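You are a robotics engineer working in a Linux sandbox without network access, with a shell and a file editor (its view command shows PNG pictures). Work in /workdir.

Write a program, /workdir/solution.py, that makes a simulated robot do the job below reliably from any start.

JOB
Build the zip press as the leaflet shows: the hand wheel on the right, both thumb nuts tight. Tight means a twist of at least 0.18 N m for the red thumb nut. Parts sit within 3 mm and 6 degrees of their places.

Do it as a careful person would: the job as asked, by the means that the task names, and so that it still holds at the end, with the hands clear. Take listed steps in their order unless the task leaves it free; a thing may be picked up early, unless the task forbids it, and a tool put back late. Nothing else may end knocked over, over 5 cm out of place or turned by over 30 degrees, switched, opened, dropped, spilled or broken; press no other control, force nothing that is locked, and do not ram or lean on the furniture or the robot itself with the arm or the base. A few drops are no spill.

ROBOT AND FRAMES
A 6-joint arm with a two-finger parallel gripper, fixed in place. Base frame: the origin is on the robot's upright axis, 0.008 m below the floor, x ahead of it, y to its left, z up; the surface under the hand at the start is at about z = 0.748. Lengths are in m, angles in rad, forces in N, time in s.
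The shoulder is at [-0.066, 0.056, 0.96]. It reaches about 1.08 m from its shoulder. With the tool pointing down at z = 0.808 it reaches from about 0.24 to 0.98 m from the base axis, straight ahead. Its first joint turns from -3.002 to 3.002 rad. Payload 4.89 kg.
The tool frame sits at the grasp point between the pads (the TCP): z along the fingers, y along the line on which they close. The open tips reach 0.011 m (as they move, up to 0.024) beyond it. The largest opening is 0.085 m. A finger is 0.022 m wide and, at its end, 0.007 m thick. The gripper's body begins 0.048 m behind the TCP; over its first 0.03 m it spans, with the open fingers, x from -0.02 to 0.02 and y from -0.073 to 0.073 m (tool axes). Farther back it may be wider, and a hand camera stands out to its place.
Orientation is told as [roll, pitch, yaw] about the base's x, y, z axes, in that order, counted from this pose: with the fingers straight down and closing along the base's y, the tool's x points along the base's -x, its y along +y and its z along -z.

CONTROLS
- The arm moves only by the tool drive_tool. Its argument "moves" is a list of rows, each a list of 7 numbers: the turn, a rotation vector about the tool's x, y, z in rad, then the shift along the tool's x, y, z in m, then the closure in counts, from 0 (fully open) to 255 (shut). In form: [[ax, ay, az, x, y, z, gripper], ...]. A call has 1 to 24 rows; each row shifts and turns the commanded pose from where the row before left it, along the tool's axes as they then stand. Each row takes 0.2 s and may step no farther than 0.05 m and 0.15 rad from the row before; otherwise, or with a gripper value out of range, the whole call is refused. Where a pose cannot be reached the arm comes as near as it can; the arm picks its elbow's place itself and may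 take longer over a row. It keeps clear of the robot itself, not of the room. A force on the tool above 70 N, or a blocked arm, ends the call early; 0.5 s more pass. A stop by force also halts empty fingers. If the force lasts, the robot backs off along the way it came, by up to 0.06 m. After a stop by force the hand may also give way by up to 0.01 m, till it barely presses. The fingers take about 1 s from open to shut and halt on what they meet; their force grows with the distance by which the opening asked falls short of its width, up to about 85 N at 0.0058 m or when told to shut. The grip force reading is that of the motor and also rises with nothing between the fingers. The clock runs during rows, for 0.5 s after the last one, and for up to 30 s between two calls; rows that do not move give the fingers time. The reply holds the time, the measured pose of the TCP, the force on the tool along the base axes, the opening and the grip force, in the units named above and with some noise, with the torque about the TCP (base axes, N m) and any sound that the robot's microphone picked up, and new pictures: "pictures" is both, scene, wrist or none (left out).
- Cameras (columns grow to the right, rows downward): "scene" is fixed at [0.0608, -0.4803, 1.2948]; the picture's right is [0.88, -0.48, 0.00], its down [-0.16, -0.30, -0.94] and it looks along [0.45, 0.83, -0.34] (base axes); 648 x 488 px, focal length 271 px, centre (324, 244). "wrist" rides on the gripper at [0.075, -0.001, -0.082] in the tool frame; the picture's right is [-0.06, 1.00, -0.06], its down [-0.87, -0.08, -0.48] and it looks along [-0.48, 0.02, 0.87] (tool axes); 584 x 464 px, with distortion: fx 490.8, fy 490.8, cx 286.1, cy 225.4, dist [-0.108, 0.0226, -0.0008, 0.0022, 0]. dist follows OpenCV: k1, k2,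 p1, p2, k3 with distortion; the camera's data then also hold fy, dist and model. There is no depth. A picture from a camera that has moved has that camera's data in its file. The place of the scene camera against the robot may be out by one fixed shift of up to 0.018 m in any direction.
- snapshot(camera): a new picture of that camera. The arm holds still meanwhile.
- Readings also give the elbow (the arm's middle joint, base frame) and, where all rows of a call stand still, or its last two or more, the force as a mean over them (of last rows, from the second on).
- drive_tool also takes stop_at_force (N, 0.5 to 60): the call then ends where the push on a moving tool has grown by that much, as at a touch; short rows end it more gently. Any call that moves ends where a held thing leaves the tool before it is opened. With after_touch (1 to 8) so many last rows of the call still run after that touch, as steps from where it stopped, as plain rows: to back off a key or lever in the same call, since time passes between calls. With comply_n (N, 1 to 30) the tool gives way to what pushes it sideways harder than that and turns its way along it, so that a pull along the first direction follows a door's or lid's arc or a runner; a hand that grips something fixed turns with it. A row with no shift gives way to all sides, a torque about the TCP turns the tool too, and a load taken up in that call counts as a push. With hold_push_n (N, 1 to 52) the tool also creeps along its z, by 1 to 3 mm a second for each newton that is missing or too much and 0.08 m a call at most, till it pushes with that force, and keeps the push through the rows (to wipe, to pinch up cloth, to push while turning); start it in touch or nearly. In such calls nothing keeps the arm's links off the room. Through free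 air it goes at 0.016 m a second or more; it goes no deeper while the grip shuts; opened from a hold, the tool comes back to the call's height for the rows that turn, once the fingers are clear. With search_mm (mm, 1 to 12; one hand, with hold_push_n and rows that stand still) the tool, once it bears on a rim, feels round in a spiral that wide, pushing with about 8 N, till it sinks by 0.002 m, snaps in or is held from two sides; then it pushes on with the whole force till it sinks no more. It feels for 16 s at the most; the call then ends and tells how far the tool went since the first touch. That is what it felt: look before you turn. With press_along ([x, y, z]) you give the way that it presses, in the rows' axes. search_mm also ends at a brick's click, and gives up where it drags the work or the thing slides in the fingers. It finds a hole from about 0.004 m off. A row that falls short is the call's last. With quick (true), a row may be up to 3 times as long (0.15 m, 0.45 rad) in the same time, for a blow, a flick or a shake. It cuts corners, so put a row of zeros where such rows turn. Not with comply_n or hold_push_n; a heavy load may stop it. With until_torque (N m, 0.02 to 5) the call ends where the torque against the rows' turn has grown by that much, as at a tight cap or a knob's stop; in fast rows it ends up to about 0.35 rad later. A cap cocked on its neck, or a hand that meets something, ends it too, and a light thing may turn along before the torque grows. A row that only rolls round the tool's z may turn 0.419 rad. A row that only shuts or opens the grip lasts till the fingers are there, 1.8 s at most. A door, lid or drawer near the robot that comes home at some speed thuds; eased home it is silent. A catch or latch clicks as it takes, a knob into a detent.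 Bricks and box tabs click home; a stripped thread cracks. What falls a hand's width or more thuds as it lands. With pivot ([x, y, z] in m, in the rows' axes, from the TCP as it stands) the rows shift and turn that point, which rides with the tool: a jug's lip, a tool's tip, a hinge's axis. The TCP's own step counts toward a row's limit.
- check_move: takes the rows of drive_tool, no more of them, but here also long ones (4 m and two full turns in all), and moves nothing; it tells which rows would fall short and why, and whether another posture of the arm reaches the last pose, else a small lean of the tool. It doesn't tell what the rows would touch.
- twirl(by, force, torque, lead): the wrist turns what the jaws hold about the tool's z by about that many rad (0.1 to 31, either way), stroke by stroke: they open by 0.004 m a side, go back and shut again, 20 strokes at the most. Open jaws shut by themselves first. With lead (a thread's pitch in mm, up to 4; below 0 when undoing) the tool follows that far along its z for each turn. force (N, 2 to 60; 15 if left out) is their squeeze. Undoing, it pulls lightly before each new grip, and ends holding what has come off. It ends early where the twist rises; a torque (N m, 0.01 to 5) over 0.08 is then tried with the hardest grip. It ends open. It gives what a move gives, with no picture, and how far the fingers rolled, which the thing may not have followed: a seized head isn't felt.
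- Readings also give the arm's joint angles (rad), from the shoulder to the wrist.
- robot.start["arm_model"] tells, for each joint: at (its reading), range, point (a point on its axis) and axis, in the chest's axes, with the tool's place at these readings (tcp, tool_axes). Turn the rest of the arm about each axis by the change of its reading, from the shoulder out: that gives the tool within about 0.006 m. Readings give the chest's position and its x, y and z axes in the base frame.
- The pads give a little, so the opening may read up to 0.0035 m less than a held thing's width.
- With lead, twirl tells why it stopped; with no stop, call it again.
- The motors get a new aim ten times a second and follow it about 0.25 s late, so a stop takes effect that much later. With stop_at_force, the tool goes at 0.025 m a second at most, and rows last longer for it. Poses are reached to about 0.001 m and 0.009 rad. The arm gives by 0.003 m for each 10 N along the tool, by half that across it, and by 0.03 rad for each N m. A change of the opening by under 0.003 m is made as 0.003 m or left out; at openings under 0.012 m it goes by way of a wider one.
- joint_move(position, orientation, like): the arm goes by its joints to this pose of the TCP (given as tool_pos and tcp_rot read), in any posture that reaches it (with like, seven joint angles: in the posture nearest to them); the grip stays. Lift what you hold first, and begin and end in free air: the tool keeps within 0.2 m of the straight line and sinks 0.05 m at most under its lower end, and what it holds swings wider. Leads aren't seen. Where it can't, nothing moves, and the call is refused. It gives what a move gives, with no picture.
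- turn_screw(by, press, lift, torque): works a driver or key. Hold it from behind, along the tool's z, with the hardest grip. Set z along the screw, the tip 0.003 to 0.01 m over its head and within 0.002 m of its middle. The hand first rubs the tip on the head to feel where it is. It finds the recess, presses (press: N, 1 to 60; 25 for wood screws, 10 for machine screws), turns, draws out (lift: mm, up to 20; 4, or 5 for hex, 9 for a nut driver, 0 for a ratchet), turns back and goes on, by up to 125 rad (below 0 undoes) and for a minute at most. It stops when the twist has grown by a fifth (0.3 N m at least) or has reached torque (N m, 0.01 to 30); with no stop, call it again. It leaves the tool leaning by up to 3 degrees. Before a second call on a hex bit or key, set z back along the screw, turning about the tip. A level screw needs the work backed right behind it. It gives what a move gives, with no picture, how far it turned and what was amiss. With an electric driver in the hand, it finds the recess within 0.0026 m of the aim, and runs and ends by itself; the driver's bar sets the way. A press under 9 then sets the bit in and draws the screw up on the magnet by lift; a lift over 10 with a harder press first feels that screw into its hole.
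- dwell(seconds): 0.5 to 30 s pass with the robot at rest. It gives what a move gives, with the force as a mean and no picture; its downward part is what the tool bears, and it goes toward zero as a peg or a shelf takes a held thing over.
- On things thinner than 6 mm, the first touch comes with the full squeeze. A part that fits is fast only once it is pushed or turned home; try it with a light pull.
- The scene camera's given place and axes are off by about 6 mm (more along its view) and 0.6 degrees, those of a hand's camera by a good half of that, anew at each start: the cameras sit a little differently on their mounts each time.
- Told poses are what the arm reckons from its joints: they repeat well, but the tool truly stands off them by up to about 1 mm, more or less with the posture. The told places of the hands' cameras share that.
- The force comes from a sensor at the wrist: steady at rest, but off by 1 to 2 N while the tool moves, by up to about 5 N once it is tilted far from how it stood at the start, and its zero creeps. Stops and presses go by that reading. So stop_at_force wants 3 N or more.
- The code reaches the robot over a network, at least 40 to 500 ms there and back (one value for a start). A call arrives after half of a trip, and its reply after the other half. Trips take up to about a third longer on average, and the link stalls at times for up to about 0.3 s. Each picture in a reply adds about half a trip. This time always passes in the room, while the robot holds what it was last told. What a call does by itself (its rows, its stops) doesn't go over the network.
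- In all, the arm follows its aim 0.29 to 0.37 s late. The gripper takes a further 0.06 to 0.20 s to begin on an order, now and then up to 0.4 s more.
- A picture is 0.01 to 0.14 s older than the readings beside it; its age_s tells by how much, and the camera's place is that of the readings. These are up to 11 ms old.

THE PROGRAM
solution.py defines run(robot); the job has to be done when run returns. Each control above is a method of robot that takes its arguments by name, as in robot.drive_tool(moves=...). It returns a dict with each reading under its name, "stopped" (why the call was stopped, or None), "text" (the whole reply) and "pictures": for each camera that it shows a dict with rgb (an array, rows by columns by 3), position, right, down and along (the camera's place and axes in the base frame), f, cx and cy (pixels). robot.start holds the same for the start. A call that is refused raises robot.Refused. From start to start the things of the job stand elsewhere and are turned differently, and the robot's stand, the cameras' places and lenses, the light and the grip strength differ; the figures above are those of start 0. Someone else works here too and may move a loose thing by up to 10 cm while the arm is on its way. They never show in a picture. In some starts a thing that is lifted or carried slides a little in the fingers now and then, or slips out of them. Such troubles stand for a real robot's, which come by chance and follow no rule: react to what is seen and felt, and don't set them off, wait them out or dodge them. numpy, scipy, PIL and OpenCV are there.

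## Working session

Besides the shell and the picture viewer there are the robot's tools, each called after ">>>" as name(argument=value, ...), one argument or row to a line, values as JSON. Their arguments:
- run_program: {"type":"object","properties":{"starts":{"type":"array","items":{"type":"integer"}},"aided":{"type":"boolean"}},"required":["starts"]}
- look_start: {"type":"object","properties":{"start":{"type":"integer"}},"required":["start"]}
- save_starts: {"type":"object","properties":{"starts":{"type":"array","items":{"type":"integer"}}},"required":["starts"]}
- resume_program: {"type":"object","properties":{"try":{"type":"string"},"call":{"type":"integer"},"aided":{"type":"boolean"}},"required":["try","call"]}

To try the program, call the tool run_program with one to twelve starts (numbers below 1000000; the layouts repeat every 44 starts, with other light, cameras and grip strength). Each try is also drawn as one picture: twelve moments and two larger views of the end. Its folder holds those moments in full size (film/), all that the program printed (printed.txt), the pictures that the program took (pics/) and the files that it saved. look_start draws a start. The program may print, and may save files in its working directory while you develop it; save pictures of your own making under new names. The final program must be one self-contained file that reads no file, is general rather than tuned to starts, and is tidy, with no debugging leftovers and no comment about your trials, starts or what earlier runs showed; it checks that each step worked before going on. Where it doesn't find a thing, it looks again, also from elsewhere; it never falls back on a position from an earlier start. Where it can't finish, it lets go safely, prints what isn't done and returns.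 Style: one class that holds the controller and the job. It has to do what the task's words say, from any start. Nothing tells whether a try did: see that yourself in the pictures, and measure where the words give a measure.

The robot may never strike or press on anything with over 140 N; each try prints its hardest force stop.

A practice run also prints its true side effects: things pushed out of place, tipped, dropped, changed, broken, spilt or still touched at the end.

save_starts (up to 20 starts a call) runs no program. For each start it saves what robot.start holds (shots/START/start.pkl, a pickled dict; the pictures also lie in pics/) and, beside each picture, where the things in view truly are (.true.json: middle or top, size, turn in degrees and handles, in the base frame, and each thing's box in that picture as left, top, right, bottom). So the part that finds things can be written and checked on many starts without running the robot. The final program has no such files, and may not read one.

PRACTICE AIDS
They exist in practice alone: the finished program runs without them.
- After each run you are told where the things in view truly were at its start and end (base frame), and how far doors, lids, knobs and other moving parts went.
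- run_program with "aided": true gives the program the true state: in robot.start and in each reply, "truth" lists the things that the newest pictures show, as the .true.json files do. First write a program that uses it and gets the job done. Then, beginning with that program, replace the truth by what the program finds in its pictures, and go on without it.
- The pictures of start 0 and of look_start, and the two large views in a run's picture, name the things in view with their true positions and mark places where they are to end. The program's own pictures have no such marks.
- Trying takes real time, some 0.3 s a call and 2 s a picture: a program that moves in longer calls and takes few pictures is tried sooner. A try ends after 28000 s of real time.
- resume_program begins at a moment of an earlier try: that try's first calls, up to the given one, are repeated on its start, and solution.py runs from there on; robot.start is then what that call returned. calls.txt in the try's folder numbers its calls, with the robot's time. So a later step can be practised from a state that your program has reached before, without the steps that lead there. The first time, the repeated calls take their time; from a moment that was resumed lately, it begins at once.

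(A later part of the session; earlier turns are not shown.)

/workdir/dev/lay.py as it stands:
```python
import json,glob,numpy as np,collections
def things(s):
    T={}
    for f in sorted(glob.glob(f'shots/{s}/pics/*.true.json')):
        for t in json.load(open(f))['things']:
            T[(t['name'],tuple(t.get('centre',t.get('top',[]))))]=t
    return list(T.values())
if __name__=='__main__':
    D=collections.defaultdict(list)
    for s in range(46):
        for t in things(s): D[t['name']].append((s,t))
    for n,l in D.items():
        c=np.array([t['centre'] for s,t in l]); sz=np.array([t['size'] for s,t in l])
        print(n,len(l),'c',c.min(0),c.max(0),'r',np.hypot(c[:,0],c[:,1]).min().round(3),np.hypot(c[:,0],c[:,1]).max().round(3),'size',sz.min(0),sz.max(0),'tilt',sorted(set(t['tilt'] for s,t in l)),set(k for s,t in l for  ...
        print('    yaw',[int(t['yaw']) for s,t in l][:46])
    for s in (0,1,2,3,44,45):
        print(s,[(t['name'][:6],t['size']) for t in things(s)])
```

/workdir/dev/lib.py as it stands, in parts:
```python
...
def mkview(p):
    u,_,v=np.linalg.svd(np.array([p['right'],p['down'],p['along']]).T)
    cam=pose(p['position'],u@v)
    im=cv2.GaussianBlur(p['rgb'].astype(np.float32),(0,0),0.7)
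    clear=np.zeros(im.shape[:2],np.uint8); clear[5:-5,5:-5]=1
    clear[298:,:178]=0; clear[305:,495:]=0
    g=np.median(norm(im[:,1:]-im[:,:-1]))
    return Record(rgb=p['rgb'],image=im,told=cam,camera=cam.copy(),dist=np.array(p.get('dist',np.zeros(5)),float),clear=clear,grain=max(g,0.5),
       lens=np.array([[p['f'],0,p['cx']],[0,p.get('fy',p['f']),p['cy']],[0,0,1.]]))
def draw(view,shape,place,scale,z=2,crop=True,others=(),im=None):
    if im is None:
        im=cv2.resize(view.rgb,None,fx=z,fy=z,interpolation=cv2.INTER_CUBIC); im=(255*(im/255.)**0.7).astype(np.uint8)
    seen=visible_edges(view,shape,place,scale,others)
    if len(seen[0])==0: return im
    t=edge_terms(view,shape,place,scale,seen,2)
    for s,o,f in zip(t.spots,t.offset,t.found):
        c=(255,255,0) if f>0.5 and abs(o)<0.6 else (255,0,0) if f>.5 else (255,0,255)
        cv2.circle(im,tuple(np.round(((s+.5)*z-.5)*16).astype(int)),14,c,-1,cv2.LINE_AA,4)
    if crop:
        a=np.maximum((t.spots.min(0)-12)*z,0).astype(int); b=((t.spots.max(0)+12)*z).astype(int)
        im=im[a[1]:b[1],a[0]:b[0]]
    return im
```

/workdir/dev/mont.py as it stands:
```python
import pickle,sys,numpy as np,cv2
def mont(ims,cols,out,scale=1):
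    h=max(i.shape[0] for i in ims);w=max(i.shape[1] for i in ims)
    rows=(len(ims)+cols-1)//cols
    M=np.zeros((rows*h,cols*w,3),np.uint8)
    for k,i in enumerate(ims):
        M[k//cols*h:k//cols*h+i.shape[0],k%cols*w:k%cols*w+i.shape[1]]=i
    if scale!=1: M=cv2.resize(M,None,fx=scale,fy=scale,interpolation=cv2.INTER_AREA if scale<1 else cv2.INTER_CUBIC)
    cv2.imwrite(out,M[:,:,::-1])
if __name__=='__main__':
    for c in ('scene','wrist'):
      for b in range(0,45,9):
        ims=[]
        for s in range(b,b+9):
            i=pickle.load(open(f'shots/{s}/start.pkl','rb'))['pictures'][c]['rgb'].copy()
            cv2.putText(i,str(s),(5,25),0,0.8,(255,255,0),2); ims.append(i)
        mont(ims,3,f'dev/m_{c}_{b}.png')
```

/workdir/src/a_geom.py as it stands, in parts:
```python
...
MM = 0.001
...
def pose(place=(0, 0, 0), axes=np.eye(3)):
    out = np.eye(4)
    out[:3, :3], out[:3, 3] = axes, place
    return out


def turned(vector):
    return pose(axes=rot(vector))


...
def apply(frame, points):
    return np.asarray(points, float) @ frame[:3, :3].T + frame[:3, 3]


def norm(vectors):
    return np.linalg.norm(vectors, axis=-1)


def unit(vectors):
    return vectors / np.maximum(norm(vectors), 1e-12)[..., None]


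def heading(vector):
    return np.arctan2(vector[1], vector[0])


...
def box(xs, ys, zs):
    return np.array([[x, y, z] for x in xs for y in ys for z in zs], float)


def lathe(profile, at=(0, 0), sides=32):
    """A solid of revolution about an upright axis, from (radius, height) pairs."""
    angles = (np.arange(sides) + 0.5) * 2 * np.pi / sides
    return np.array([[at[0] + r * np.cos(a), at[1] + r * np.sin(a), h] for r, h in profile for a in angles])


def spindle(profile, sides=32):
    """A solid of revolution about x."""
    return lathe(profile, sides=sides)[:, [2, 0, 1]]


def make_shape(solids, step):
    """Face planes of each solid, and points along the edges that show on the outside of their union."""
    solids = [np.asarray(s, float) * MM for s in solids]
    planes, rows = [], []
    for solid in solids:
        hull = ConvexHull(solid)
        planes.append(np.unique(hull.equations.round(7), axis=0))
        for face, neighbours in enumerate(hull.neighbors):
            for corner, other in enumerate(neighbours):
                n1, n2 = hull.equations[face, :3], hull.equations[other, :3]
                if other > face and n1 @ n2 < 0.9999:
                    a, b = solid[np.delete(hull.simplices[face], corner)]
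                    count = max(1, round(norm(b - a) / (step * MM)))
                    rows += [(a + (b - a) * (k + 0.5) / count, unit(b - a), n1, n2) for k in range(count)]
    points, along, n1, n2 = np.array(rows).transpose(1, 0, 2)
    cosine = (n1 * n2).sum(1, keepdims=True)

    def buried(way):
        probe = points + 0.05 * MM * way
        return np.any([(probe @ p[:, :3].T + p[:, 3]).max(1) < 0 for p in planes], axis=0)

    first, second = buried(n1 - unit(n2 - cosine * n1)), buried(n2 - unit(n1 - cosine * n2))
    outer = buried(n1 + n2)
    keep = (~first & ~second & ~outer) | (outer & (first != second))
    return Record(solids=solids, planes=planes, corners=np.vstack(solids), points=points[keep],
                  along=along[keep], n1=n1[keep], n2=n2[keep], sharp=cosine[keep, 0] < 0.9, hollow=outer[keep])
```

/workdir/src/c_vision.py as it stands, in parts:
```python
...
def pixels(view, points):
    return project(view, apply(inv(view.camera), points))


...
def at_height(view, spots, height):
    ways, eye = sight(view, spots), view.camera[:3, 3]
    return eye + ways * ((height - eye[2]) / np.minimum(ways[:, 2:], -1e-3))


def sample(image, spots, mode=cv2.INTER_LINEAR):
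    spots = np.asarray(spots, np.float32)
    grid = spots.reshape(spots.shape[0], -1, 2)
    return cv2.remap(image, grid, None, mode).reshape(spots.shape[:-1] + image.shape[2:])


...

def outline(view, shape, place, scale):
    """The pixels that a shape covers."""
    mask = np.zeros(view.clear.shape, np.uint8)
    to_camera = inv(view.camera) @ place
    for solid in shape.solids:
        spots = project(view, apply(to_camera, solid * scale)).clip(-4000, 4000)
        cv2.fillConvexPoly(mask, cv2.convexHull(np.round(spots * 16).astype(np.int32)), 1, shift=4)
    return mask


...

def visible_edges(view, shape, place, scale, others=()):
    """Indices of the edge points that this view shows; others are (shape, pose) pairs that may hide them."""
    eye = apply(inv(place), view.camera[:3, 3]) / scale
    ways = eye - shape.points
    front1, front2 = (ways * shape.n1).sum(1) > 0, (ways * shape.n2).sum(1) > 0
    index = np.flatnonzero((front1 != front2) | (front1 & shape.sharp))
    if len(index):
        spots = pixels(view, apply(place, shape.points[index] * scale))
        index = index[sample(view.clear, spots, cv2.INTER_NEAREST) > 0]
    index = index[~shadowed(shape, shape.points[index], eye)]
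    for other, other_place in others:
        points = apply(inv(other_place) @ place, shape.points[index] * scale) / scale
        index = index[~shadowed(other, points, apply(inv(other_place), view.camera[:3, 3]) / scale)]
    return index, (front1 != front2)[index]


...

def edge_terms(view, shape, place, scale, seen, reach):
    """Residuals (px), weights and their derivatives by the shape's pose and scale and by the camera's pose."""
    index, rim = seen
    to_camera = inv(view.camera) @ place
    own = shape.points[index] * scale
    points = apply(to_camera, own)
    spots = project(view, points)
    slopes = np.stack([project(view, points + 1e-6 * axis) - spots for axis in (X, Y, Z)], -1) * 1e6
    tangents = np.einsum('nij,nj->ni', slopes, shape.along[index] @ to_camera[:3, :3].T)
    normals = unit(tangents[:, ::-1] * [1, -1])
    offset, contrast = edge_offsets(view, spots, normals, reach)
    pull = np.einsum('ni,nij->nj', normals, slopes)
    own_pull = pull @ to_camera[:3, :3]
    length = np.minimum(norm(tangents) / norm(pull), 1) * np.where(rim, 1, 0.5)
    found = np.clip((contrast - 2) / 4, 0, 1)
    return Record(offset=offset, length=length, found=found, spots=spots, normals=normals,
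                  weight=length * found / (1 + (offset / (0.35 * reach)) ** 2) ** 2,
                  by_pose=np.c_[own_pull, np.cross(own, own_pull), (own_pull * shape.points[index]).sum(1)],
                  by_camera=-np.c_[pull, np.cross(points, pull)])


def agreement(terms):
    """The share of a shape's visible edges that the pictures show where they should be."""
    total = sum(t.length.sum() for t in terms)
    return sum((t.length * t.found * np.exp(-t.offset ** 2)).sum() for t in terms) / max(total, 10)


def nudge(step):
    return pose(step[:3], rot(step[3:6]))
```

View /workdir/dev/m.png

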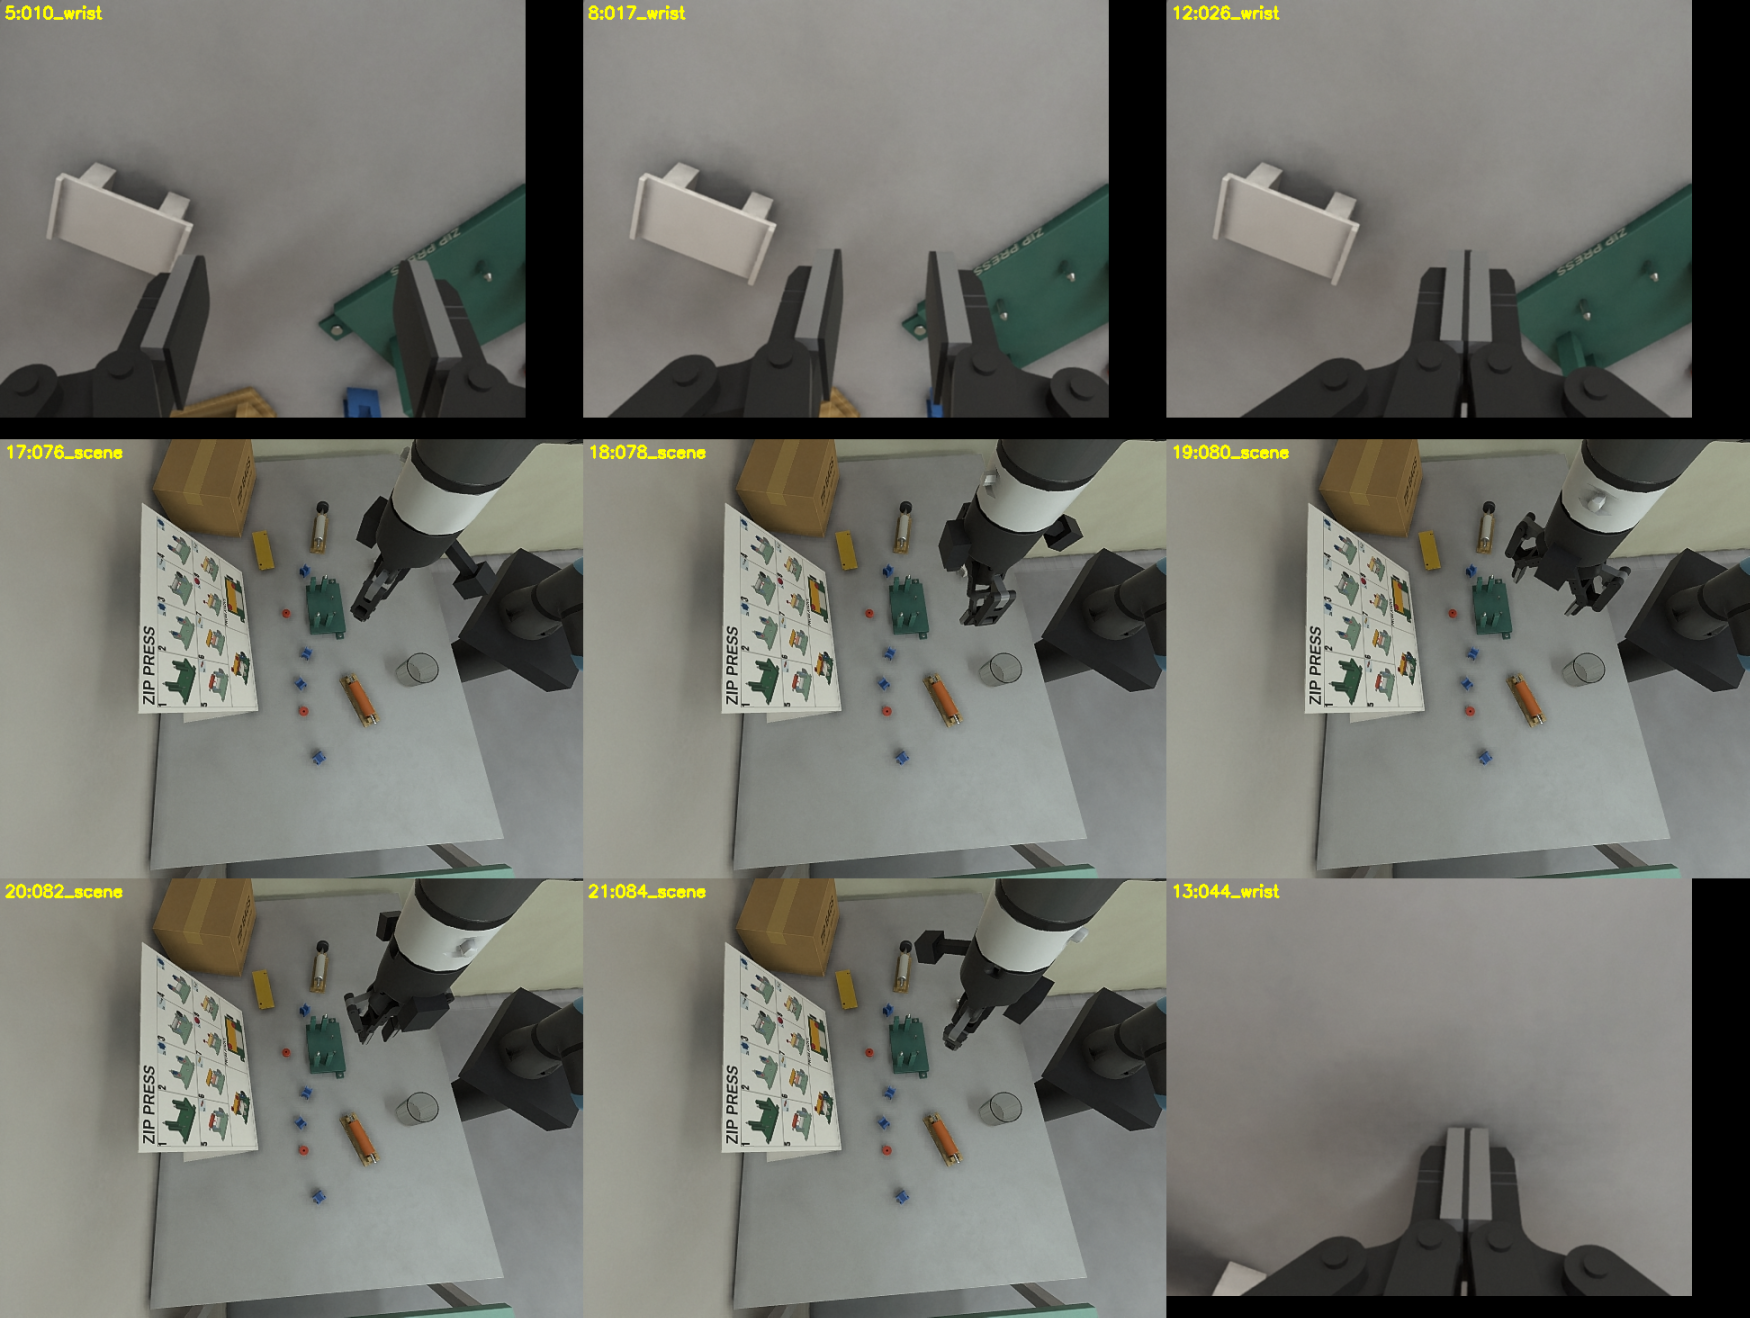

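```bash
cd /workdir
cat > src/b_shapes.py <<'E'


SIDES = (-1, 1)
PLATE_TOP, POST_TOP, STUD_TOP, PIN_TOP = 12, 84, 98, 30
POST_X, POST_Y, PIN_Y = 60, 17.4, -44
BLOCK_HEIGHT, AXLE_IN_BLOCK, AXLE_ON_REST = 30, 24, 31
BRIDGE_UNDER, BRIDGE_TOP, NUT_HEIGHT = 11.5, 19.5, 16
SHELF_DECK, SHELF_TOP, RAIL_X = 38, 43, 43.4


def frame_solids():
    """The press frame: its origin lies on the table under the rollers' middle, x to the right, y to the back."""
    solids = [np.vstack([box((-85, 85), (-75, 35), (1, 11)), box((-84, 84), (-74, 34), (0, PLATE_TOP))])]
    for side in SIDES:
        solids += [box((85 * side, 107 * side), (-67, -43), (0, 4)),
                   lathe([(4.8, 4), (4.8, 7)], (97 * side, -55), 16),
                   lathe([(2.6, PLATE_TOP), (2.6, 27), (1.4, PIN_TOP)], (28 * side, PIN_Y), 16),
                   lathe([(3, POST_TOP), (3, 95.5), (1.8, STUD_TOP)], (POST_X * side, -POST_Y * side), 16)]
        for row in SIDES:
            post = np.vstack([box((-7, 7), (-7, 7), (PLATE_TOP, 82)), box((-5.5, 5.5), (-5.5, 5.5), [POST_TOP])])
            solids.append(post + [POST_X * side, POST_Y * row, 0])
    return solids


def block_solids():
    solids = [box((-10.4, 10.4), (-10, 10), (0, 19))]
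    for row in SIDES:
        solids.append(np.vstack([box((-10.4, 10.4), (5.4 * row, 10 * row), (19, 28)),
                                 box((-10.4, 10.4), (6.6 * row, 10 * row), [BLOCK_HEIGHT])]))
        solids += [box((7.4 * side, 10.4 * side), (10 * row, 14.5 * row), (0, BLOCK_HEIGHT)) for side in SIDES]
    return solids


def roller_solids(wheel):
    solids = [spindle([(13.2, -48.4), (14.7, -46.9), (14.7, 46.9), (13.2, 48.4)]),
              spindle([(4.3, -74), (5, -73.3)] + ([(5, 88)] if wheel else [(5, 73.3), (4.3, 74)]), 16)]
    return solids + [spindle([(20, 88), (22, 90), (22, 100), (20, 102)])] * wheel


def rest_solids():
    solids = [box((-75, 75), (-25, 25), (0, 6))]
    for side in SIDES:
        solids.append(box((52 * side, 63 * side), (-15, 15), (6, 26)))
        solids += [box((52 * side, 63 * side), (7 * row, 15 * row), (26, 34)) for row in SIDES]
    return solids


def bridge_solids():
    """The holes are drawn as very flat discs."""
    return ([box((-75, 75), (-25, 25), (BRIDGE_UNDER, BRIDGE_TOP))]
            + [lathe([(3.7, 19), (3.7, BRIDGE_TOP + 0.15)], (POST_X * side, -POST_Y * side), 16) for side in SIDES])


def nut_solids():
    return [lathe([(13, 6), (13, 15.4), (12.4, NUT_HEIGHT)]), lathe([(7.5, 0), (7.5, 6)], sides=16),
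            lathe([(3.1, 15), (3.1, NUT_HEIGHT + 0.15)], sides=16)]


def shelf_solids():
    solids = [box((-45, 45), (-25, 25), (34, SHELF_DECK))]
    for side in SIDES:
        solids += [box((41.8 * side, 45 * side), (-25, 25), (SHELF_DECK, SHELF_TOP)),
                   box((20 * side, 36 * side), (-20, 20), (0, 34))]
    return solids


def tip_reach(width):
    """How far the fingertips reach beyond the TCP at this opening."""
    return np.sqrt(0.0575 ** 2 - (width / 2 - 0.0057) ** 2) - 0.033


def finger_solids(width):
    """Pads, finger bodies and linkages in the tool frame (mm)."""
    half, tip = width / 2 / MM, tip_reach(width) / MM
    parts = [box((-11, 11), (half, half + 7), (tip - 38, tip)),
             np.vstack([box((-7.5, 7.5), (half + 5, half + 10), [tip - 6]),
                        box((-7.5, 7.5), (half + 5, half + 12.5), (tip - 10, tip - 40))]),
             np.vstack([box((-13.5, 13.5), (half + 7, half + 16), [tip - 37]),
                        box((-13.5, 13.5), (half + 7, half + 32), (tip - 44, tip - 56)),
                        box((-13.5, 13.5), (42, 70 - (42.5 - half) * 0.25), (-62, -90))]),
             np.vstack([box((-19.5, 19.5), (half + 1, half + 14), (tip - 38.5, tip - 50)),
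                        box((-19.5, 19.5), (7, 20), [-80])])]
    return [part * [1, side, 1] for part in parts for side in SIDES]


def hand_solids():
    """The palm, the camera on its stalk, the housing opposite it and the wrist, in the tool frame (mm)."""
    return [box((-20, 20), (-20, 20), (-48, -78)), lathe([(34, -72), (43, -85), (43, -200), (60, -200), (60, -300)], sides=12),
            box((62, 104), (-19, 19), (-73, -116)), box((35, 70), (-8, 8), (-92, -130)),
            box((-72, -35), (-24, 24), (-78, -145))]
E
cat > dev/hand.py <<'E'
from lib import *
L=pickle.load(open('runs/007_start10/log.pkl','rb')); mount=pickle.load(open('dev/meas10.pkl','rb'))[0]
ims=[]
for i,w in ((0,.0851),(3,.0553),(6,.0252),(15,.085),(17,.085),(19,.0284)):
    tag,p,tp,tr,_=L[i]; v=mkview(p); T=pose(tp,Rotation.from_euler('xyz',tr).as_matrix()@DOWN)
    if tag=='g': v.camera=v.told@mount
    z=1 if tag=='g' else 2
    im=cv2.resize((255*(v.rgb/255.)**.6).astype(np.uint8),None,fx=z,fy=z)
    for s in finger_solids(w)+(hand_solids() if tag!='g' else []):
        h=cv2.convexHull((pixels(v,apply(T,s*MM))*z).clip(-3000,3000).astype(np.int32)); cv2.polylines(im,[h],True,(255,255,0),1)
    ims.append(im if z==1 else im[20:484,600:1184])
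mont(ims,3,'dev/m.png')
E
python3 dev/hand.py
```

```text
(no output)
```

View /workdir/dev/m.png

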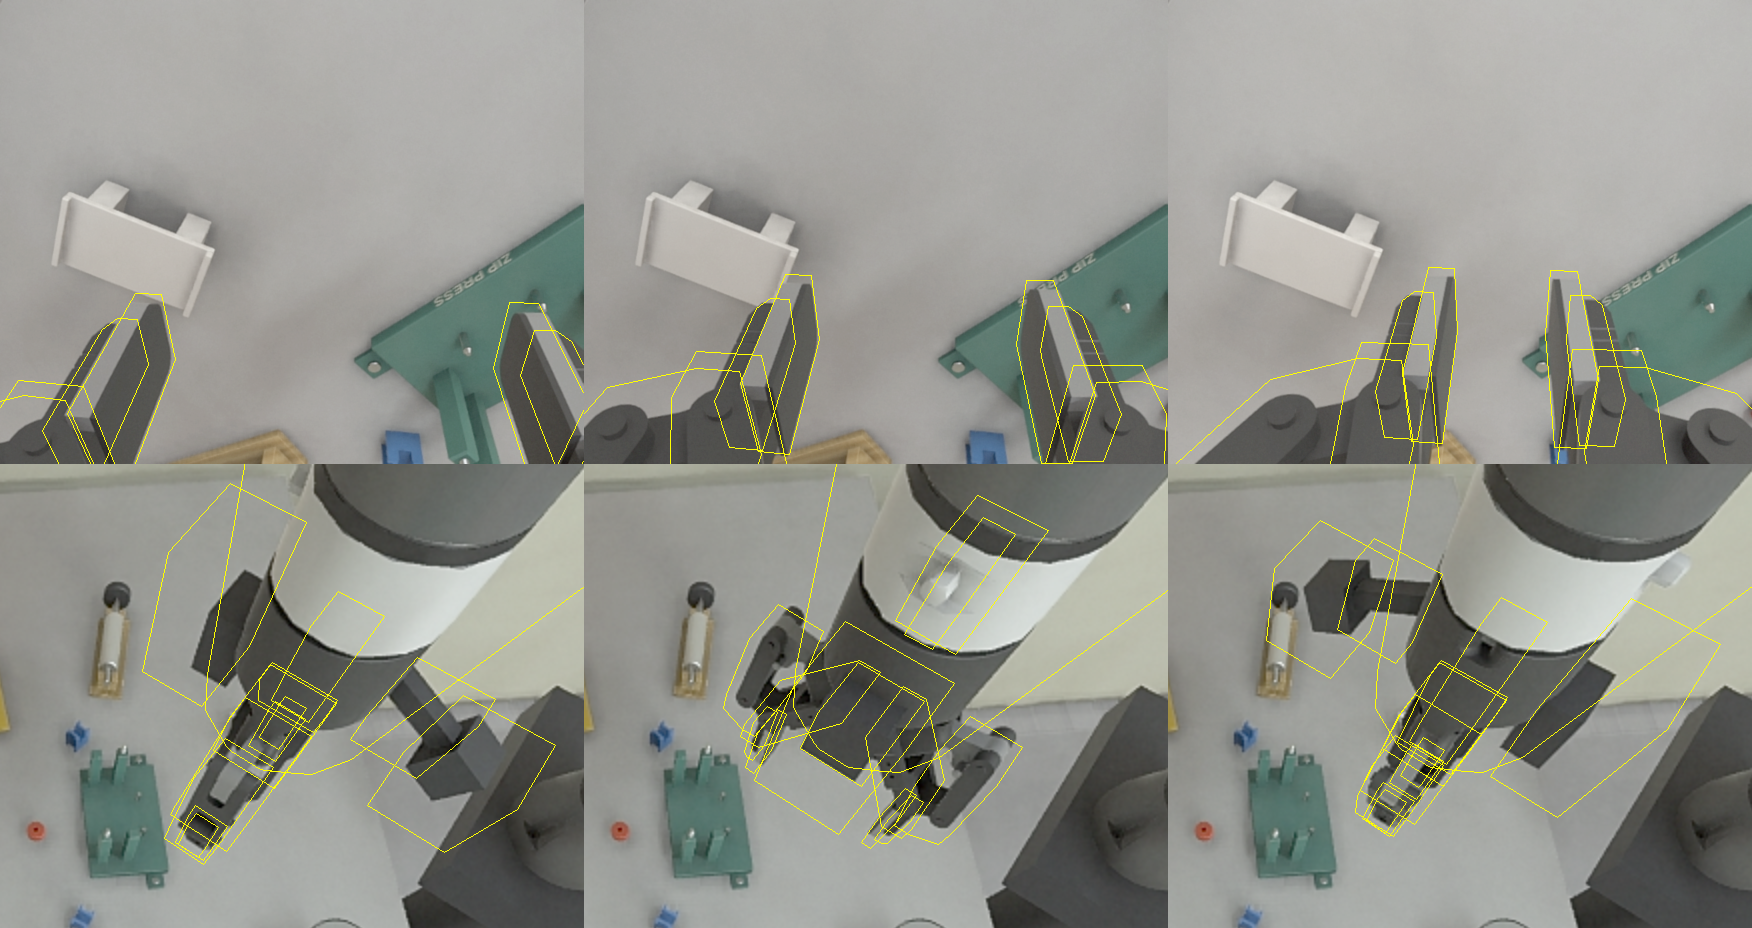

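```bash
cd /workdir && python3 - <<'E'
import re
s=open('src/a_geom.py').read()
i=s.index('def make_shape')
s=s[:i]+'''def make_body(solids):
    """Convex solids (given in mm) with their face planes, in m."""
    solids = [np.asarray(solid, float) * MM for solid in solids]
    return Record(solids=solids, planes=[np.unique(ConvexHull(s).equations.round(7), axis=0) for s in solids])


def distance(body, points):
    """How far points lie outside a body at the least; below 0 inside."""
    return np.min([(points @ p[:, :3].T + p[:, 3]).max(-1) for p in body.planes], axis=0)


def make_shape(solids, step):
    """A body with points, step mm apart, along the edges that show on its outside."""
    body, rows = make_body(solids), []
    for solid in body.solids:
        hull = ConvexHull(solid)
        for face, neighbours in enumerate(hull.neighbors):
            for corner, other in enumerate(neighbours):
                n1, n2 = hull.equations[face, :3], hull.equations[other, :3]
                if other > face and n1 @ n2 < 0.9999:
                    a, b = solid[np.delete(hull.simplices[face], corner)]
                    count = max(1, round(norm(b - a) / (step * MM)))
                    rows += [(a + (b - a) * (k + 0.5) / count, b - a, n1, n2) for k in range(count)]
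    points, along, n1, n2 = np.array(rows).transpose(1, 0, 2)
    cosine = (n1 * n2).sum(1, keepdims=True)
    first, second, outer = (distance(body, points + 0.05 * MM * way) < 0 for way in
                            (n1 - unit(n2 - cosine * n1), n2 - unit(n1 - cosine * n2), n1 + n2))
    keep = (~first & ~second & ~outer) | (outer & (first != second))
    return Record(**vars(body), points=points[keep], along=unit(along[keep]), n1=n1[keep], n2=n2[keep],
                  sharp=cosine[keep, 0] < 0.9)


def scaled(shape, scale):
    return Record(**{**vars(shape), 'points': shape.points * scale, 'solids': [s * scale for s in shape.solids],
                     'planes': [p * [1, 1, 1, scale] for p in shape.planes]})
'''
open('src/a_geom.py','w').write(s)
s=open('src/c_vision.py').read()
s=s.replace('place, scale):','place):').replace('solid * scale','solid').replace('place, scale, others','place, others').replace('place, scale, seen','place, seen').replace(' / scale','').replace(' * scale','')
s=s.replace("(own_pull * shape.points[index]).sum(1)","(own_pull * own).sum(1)")
s=s.replace("for other, other_place in others:","for other, other_place in (*others, *view.fingers):")
s+='''

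def measure(views, shape, place, reach, others=()):
    seen = [(view, visible_edges(view, shape, place, others)) for view in views]
    return [edge_terms(view, shape, place, edges, reach) for view, edges in seen if len(edges[0]) > 3]


def fit(views, shape, place, spread, reaches, others=(), axes=np.eye(3)):
    """Moves a shape till its edges lie on those in the views; gives its pose and how well they agree.

    spread tells how far it may be off along and about the given axes; reaches, how far to look (px) in each round.
    """
    total, stiffness = np.zeros(6), np.diag(1 / np.maximum(spread, 1e-7) ** 2)
    for reach in reaches:
        seen = [(view, visible_edges(view, shape, place, others)) for view in views]
        for _ in range(2):
            basis = np.kron(np.eye(2), place[:3, :3].T @ axes)
            normal, side = stiffness.copy(), -stiffness @ total
            for view, edges in seen:
                if len(edges[0]) > 3:
                    terms = edge_terms(view, shape, place, edges, reach)
                    slopes = terms.by_pose[:, :6] @ basis
                    normal += slopes.T @ (slopes * terms.weight[:, None])
                    side += slopes.T @ (terms.weight * terms.offset)
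            step = np.linalg.solve(normal, side)
            total, place = total + step, place @ nudge(basis @ step)
    return place, agreement(measure(views, shape, place, 2, others))
'''
open('src/c_vision.py','w').write(s)
s=open('src/b_shapes.py').read()
s=s.replace("box((62, 104), (-19, 19), (-73, -116)), box((35, 70), (-8, 8), (-92, -130)),","box((62, 102), (-17, 17), (-74, -114)), box((35, 70), (-8, 8), (-90, -110)),").replace("box((-72, -35), (-24, 24), (-78, -145))","box((-60, -35), (-19, 19), (-82, -135))")
s=s.replace("""box((-20, 20), (-20, 20), (-48, -78)), lathe([(34, -72), (43, -85), (43, -200), (60, -200), (60, -300)], sides=12),""","""box((-20, 20), (-20, 20), (-48, -78)), lathe([(34, -72), (42, -85), (42, -185)], sides=12),
            lathe([(55, -185), (55, -300)], sides=12),""")
open('src/b_shapes.py','w').write(s)
s=open('dev/lib.py').read()
s=s.replace("place,scale,","place,").replace("clear=clear,","clear=clear,fingers=(),").replace("    clear[298:,:178]=0; clear[305:,495:]=0\n","    if 'dist' in p: clear[298:,:178]=0; clear[305:,495:]=0\n")
s="import os\nos.environ['OPENBLAS_NUM_THREADS']='1'\n"+s
open('dev/lib.py','w').write(s)
E
cat > dev/cols.py <<'E'
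from lib import *
import json,collections
# colour of each part after balancing on the table
D=collections.defaultdict(list)
for s in range(46):
    d=pickle.load(open(f'shots/{s}/start.pkl','rb')); p=d['pictures']['wrist']; v=mkview(p)
    med=np.median(v.image[:300].reshape(-1,3),0)
    hsv=cv2.cvtColor((v.image/med).astype(np.float32),cv2.COLOR_RGB2HSV)
    for t in json.load(open(f'shots/{s}/pics/000_wrist.true.json'))['things']:
        if 'box' not in t: continue
        c=np.array(t['centre']); 
        if 'shelf' in t['name'] or 'bridge' in t['name']: c[2]=t['foot_top_z'][1]-.004
        u=pixels(v,c[None])[0].astype(int)
        if not(8<u[0]<576 and 8<u[1]<456) or (u[1]>270 and not 190<u[0]<420): continue
        q=hsv[u[1]-6:u[1]+7,u[0]-6:u[0]+7].reshape(-1,3).copy(); q[:,0]=(q[:,0]+60)%360-60
        D[t['name']].append(np.median(q,0))
    D['table'].append([*med]); D['grain'].append([v.grain,*(np.array(p['position'])-d['tool_pos'])*1e3,*p['along'],p['cx'],p['cy'],p['dist'][0]])
for k,l in D.items(): l=np.array(l); print(k,len(l),l.min(0).round(2),np.median(l,0).round(2),l.max(0).round(2))
E
python3 dev/cols.py
```

```text
blue bearing block 65 [151.42   0.32   0.47] [219.46   0.63   0.75] [226.61   0.72   1.11]
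orange rubber roller 14 [9.43 0.63 1.  ] [17.82  0.69  1.3 ] [25.41  0.75  1.52]
red thumb nut 20 [-8.46  0.62  0.55] [6.03 0.73 0.95] [13.6   0.83  1.19]
tumbler 17 [19.64  0.01  0.71] [72.84  0.03  0.92] [263.24   0.07   1.2 ]
wooden roller rest 28 [10.08  0.02  0.32] [24.77  0.48  1.15] [260.8    0.8    1.61]
table 46 [108.28 107.64  98.57] [145.42 140.44 132.76] [193.24 183.89 183.26]
grain 46 [  0.67 -85.3   -6.6   79.3    0.35  -0.07  -0.94 280.1  219.7   -0.16] [  0.9  -80.1   -0.5   83.     0.43  -0.    -0.9  292.3  233.25  -0.12] [  1.66 -74.8    5.7   86.1    0.51   0.06  -0.86 309.5  243.5   -0.09]
yellow bridge plate 20 [38.71  0.62  0.91] [43.27  0.75  1.28] [51.11  0.93  1.5 ]
white feed shelf 19 [-11.4   0.    0.9] [36.87  0.04  1.35] [285.99   0.07   1.73]
silver drive roller 15 [16.78  0.02  0.86] [33.07  0.04  1.15] [251.85   0.12   2.06]
```

```bash
cd /workdir && cat > src/d_detect.py <<'E'


# ---------------------------------------------------------------- finding things by their colour

def coloured(view, hue, saturation):
    """Pixels within a range of hue (degrees) and over a saturation, with the table taken as grey."""
    h, s, v = view.hsv.transpose(2, 0, 1)
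    return (((h - hue[0]) % 360 < hue[1] - hue[0]) & (s > saturation) & (v > 0.12) & (view.clear > 0)).astype(np.uint8)


def patches(view, mask, height, areas):
    """The connected parts of a mask whose area (mm^2, taken at that height) is in a range, largest first."""
    count, labels, stats, middles = cv2.connectedComponentsWithStats(mask)
    found = []
    for k in sorted(range(1, count), key=lambda k: -stats[k, 4]):
        if stats[k, 4] > 25:
            away = norm(at_height(view, middles[k], height)[0] - view.camera[:3, 3])
            if areas[0] < stats[k, 4] * (away / view.lens[0, 0] / MM) ** 2 < areas[1]:
                found.append((labels == k).astype(np.uint8))
    return found


def middle_of(mask):
    moments = cv2.moments(mask)
    return np.array([moments['m10'], moments['m01']]) / max(moments['m00'], 1)


def lay_over(view, patch, shape, stances, headings):
    """Poses, from stances turned to each heading, in which a shape covers a patch: (overlap, pose), best first."""
    found, spot, area = [], middle_of(patch), cv2.countNonZero(patch)
    for stance in stances:
        height = apply(stance, shape.points.mean(0))[2]
        target = at_height(view, spot, height)[0]
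        for angle in headings:
            place = turned(Z * angle) @ stance
            place[:3, 3] += target - apply(place, shape.points.mean(0))
            drawn = outline(view, shape, place) & view.clear
            if drawn.any():
                place[:3, 3] += target - at_height(view, middle_of(drawn), height)[0]
                drawn = outline(view, shape, place) & view.clear
                both = cv2.countNonZero(drawn & patch)
                found.append((both / (area + cv2.countNonZero(drawn) - both), place))
    return sorted(found, key=lambda entry: -entry[0])
E
cat >> dev/lib.py <<'E'
_mk=mkview
def mkview(p):
    v=_mk(p); v.hsv=cv2.cvtColor((v.image/np.median(v.image[v.clear>0],0)).astype(np.float32),cv2.COLOR_RGB2HSV); return v
E
cat > dev/map.py <<'E'
from lib import *
from lay import things
F=make_shape(frame_solids(),3)
out={}; ims=[]
M=np.full((900,1600,3),255,np.uint8); px=lambda q:(int(800+q[0]*1000),int(450-q[1]*1000))
col=dict(blue=(0,0,255),red=(255,0,0),orange=(255,140,0),yellow=(200,200,0),white=(120,120,120),silver=(0,0,0),tumbler=(0,200,200),leaflet=(200,0,200))
for s in range(44):
    d=pickle.load(open(f'shots/{s}/start.pkl','rb')); v=mkview(d['pictures']['scene']); T=things(s)
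    tz=[t['foot_top_z'][0] for t in T if 'block' in t['name']][0]; sc=[t['size'][0] for t in T if 'silver' in t['name']][0]/.176
    sh=scaled(F,sc); best=(0,)
    for b in patches(v,coloured(v,(110,195),.22),tz+.02,(6000,80000)):
        o,P=lay_over(v,b,sh,[pose((0,0,tz))],np.arange(-100,10,8)*DEG)[0]
        P,a=fit([v],sh,P,[.01,.01,.003,0,0,.2],[4,3,2])
        if a*o>best[0]: best=(a*o,P)
    if best[0]<0.2: print(s,'none'); continue
    P=best[1]; out[s]=(P,sc)
    print(s,round(best[0],2),P[:3,3],round(heading(P[:3,0])/DEG),round(sc,3),'r',round(norm(P[:2,3]-[.06,0]),2),'az',round(heading(P[:2,3]-[.06,0])/DEG),end=' | ' if s%2==0 else '\n')
    for t in T:
        c=col.get(t['name'].split()[0])
        if c: cv2.circle(M,px(apply(inv(P),t['centre'])),6,c,-1)
    # rectified
    gx,gy=np.meshgrid(np.arange(-.8,.8,.004),np.arange(.6,-.45,-.004)); W=apply(P,np.stack([gx,gy,0*gx],-1))
    im=sample(v.rgb,pixels(v,W)); cv2.putText(im,str(s),(3,15),0,.6,(255,255,0),2); ims.append(im)
for k in range(-7,8): cv2.line(M,px((k/10,-1)),px((k/10,1)),(200,200,200)); cv2.line(M,px((-1,k/10)),px((1,k/10)),(200,200,200))
cv2.rectangle(M,px((-.085,-.075)),px((.085,.035)),(0,150,0),2)
mont([M],1,'dev/m.png',.7); mont(ims[4:24],4,'dev/m2.png'); pickle.dump(out,open('dev/frames.pkl','wb'))
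E
time python3 dev/map.py
```

```text
0 0.45 [0.498 0.453 0.747] -46 0.989 r 0.63 az 46 | 1 0.54 [0.569 0.492 0.733] -47 0.96 r 0.71 az 44
2 0.46 [0.559 0.332 0.745] -44 0.966 r 0.6 az 34 | 3 0.52 [0.645 0.395 0.734] -45 0.938 r 0.71 az 34
4 0.69 [0.628 0.443 0.754] -47 0.972 r 0.72 az 38 | 5 0.65 [ 0.653 -0.146  0.744] -89 0.96 r 0.61 az -14
6 0.61 [0.657 0.356 0.739] -51 0.972 r 0.7 az 31 | 7 0.57 [0.56  0.418 0.759] -49 0.994 r 0.65 az 40
8 0.63 [0.481 0.493 0.73 ] -40 0.955 r 0.65 az 50 | 9 0.65 [0.655 0.397 0.749] -47 0.977 r 0.72 az 34
10 0.63 [0.554 0.308 0.741] -48 0.977 r 0.58 az 32 | 11 0.74 [0.595 0.291 0.75 ] -46 0.955 r 0.61 az 29
12 0.64 [0.465 0.516 0.749] -38 0.972 r 0.66 az 52 | 13 0.61 [0.518 0.454 0.746] -43 0.983 r 0.64 az 45
14 0.46 [0.717 0.401 0.732] -51 0.926 r 0.77 az 31 | 15 0.68 [0.48  0.51  0.747] -39 0.932 r 0.66 az 50
16 0.63 [0.622 0.419 0.737] -46 0.96 r 0.7 az 37 | 17 0.32 [ 0.709 -0.14   0.743] -87 1.006 r 0.66 az -12
18 0.33 [0.576 0.302 0.742] -52 0.96 r 0.6 az 30 | 19 0.57 [0.615 0.446 0.753] -40 1.006 r 0.71 az 39
20 0.58 [0.636 0.323 0.746] -47 0.932 r 0.66 az 29 | 21 0.42 [0.619 0.451 0.748] -36 0.989 r 0.72 az 39
22 0.6 [0.518 0.385 0.755] -41 0.983 r 0.6 az 40 | 23 0.68 [0.451 0.458 0.757] -42 0.977 r 0.6 az 50
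24 0.69 [0.615 0.462 0.758] -42 0.96 r 0.72 az 40 | 25 0.69 [0.556 0.395 0.734] -46 0.983 r 0.63 az 39
26 0.63 [0.56  0.509 0.738] -40 0.983 r 0.71 az 46 | 27 0.72 [0.533 0.558 0.749] -38 0.994 r 0.73 az 50
28 0.68 [0.601 0.371 0.731] -50 0.955 r 0.66 az 34 | 29 0.66 [0.67  0.393 0.733] -47 0.972 r 0.73 az 33
30 0.58 [0.499 0.448 0.739] -44 0.96 r 0.63 az 46 | 31 0.58 [0.606 0.259 0.746] -52 0.926 r 0.6 az 25
32 0.61 [0.538 0.466 0.739] -48 0.949 r 0.67 az 44 | 33 0.73 [0.604 0.362 0.755] -50 0.972 r 0.65 az 34
34 0.6 [0.541 0.568 0.735] -41 0.926 r 0.74 az 50 | 35 0.59 [0.571 0.511 0.732] -38 0.943 r 0.72 az 45
36 0.63 [0.608 0.536 0.746] -47 0.949 r 0.77 az 44 | 37 0.68 [0.469 0.424 0.746] -48 0.96 r 0.59 az 46
38 0.65 [0.642 0.458 0.755] -47 0.989 r 0.74 az 38 | 39 0.61 [0.54  0.489 0.749] -40 0.932 r 0.69 az 46
40 0.56 [0.687 0.424 0.757] -52 0.955 r 0.76 az 34 | 41 0.7 [0.478 0.474 0.753] -43 0.966 r 0.63 az 49
42 0.42 [0.737 0.409 0.746] -48 0.989 r 0.79 az 31 | 43 0.64 [0.611 0.4   0.746] -44 0.955 r 0.68 az 36
real	0m5.135s
user	0m4.988s
sys	0m0.204s
```

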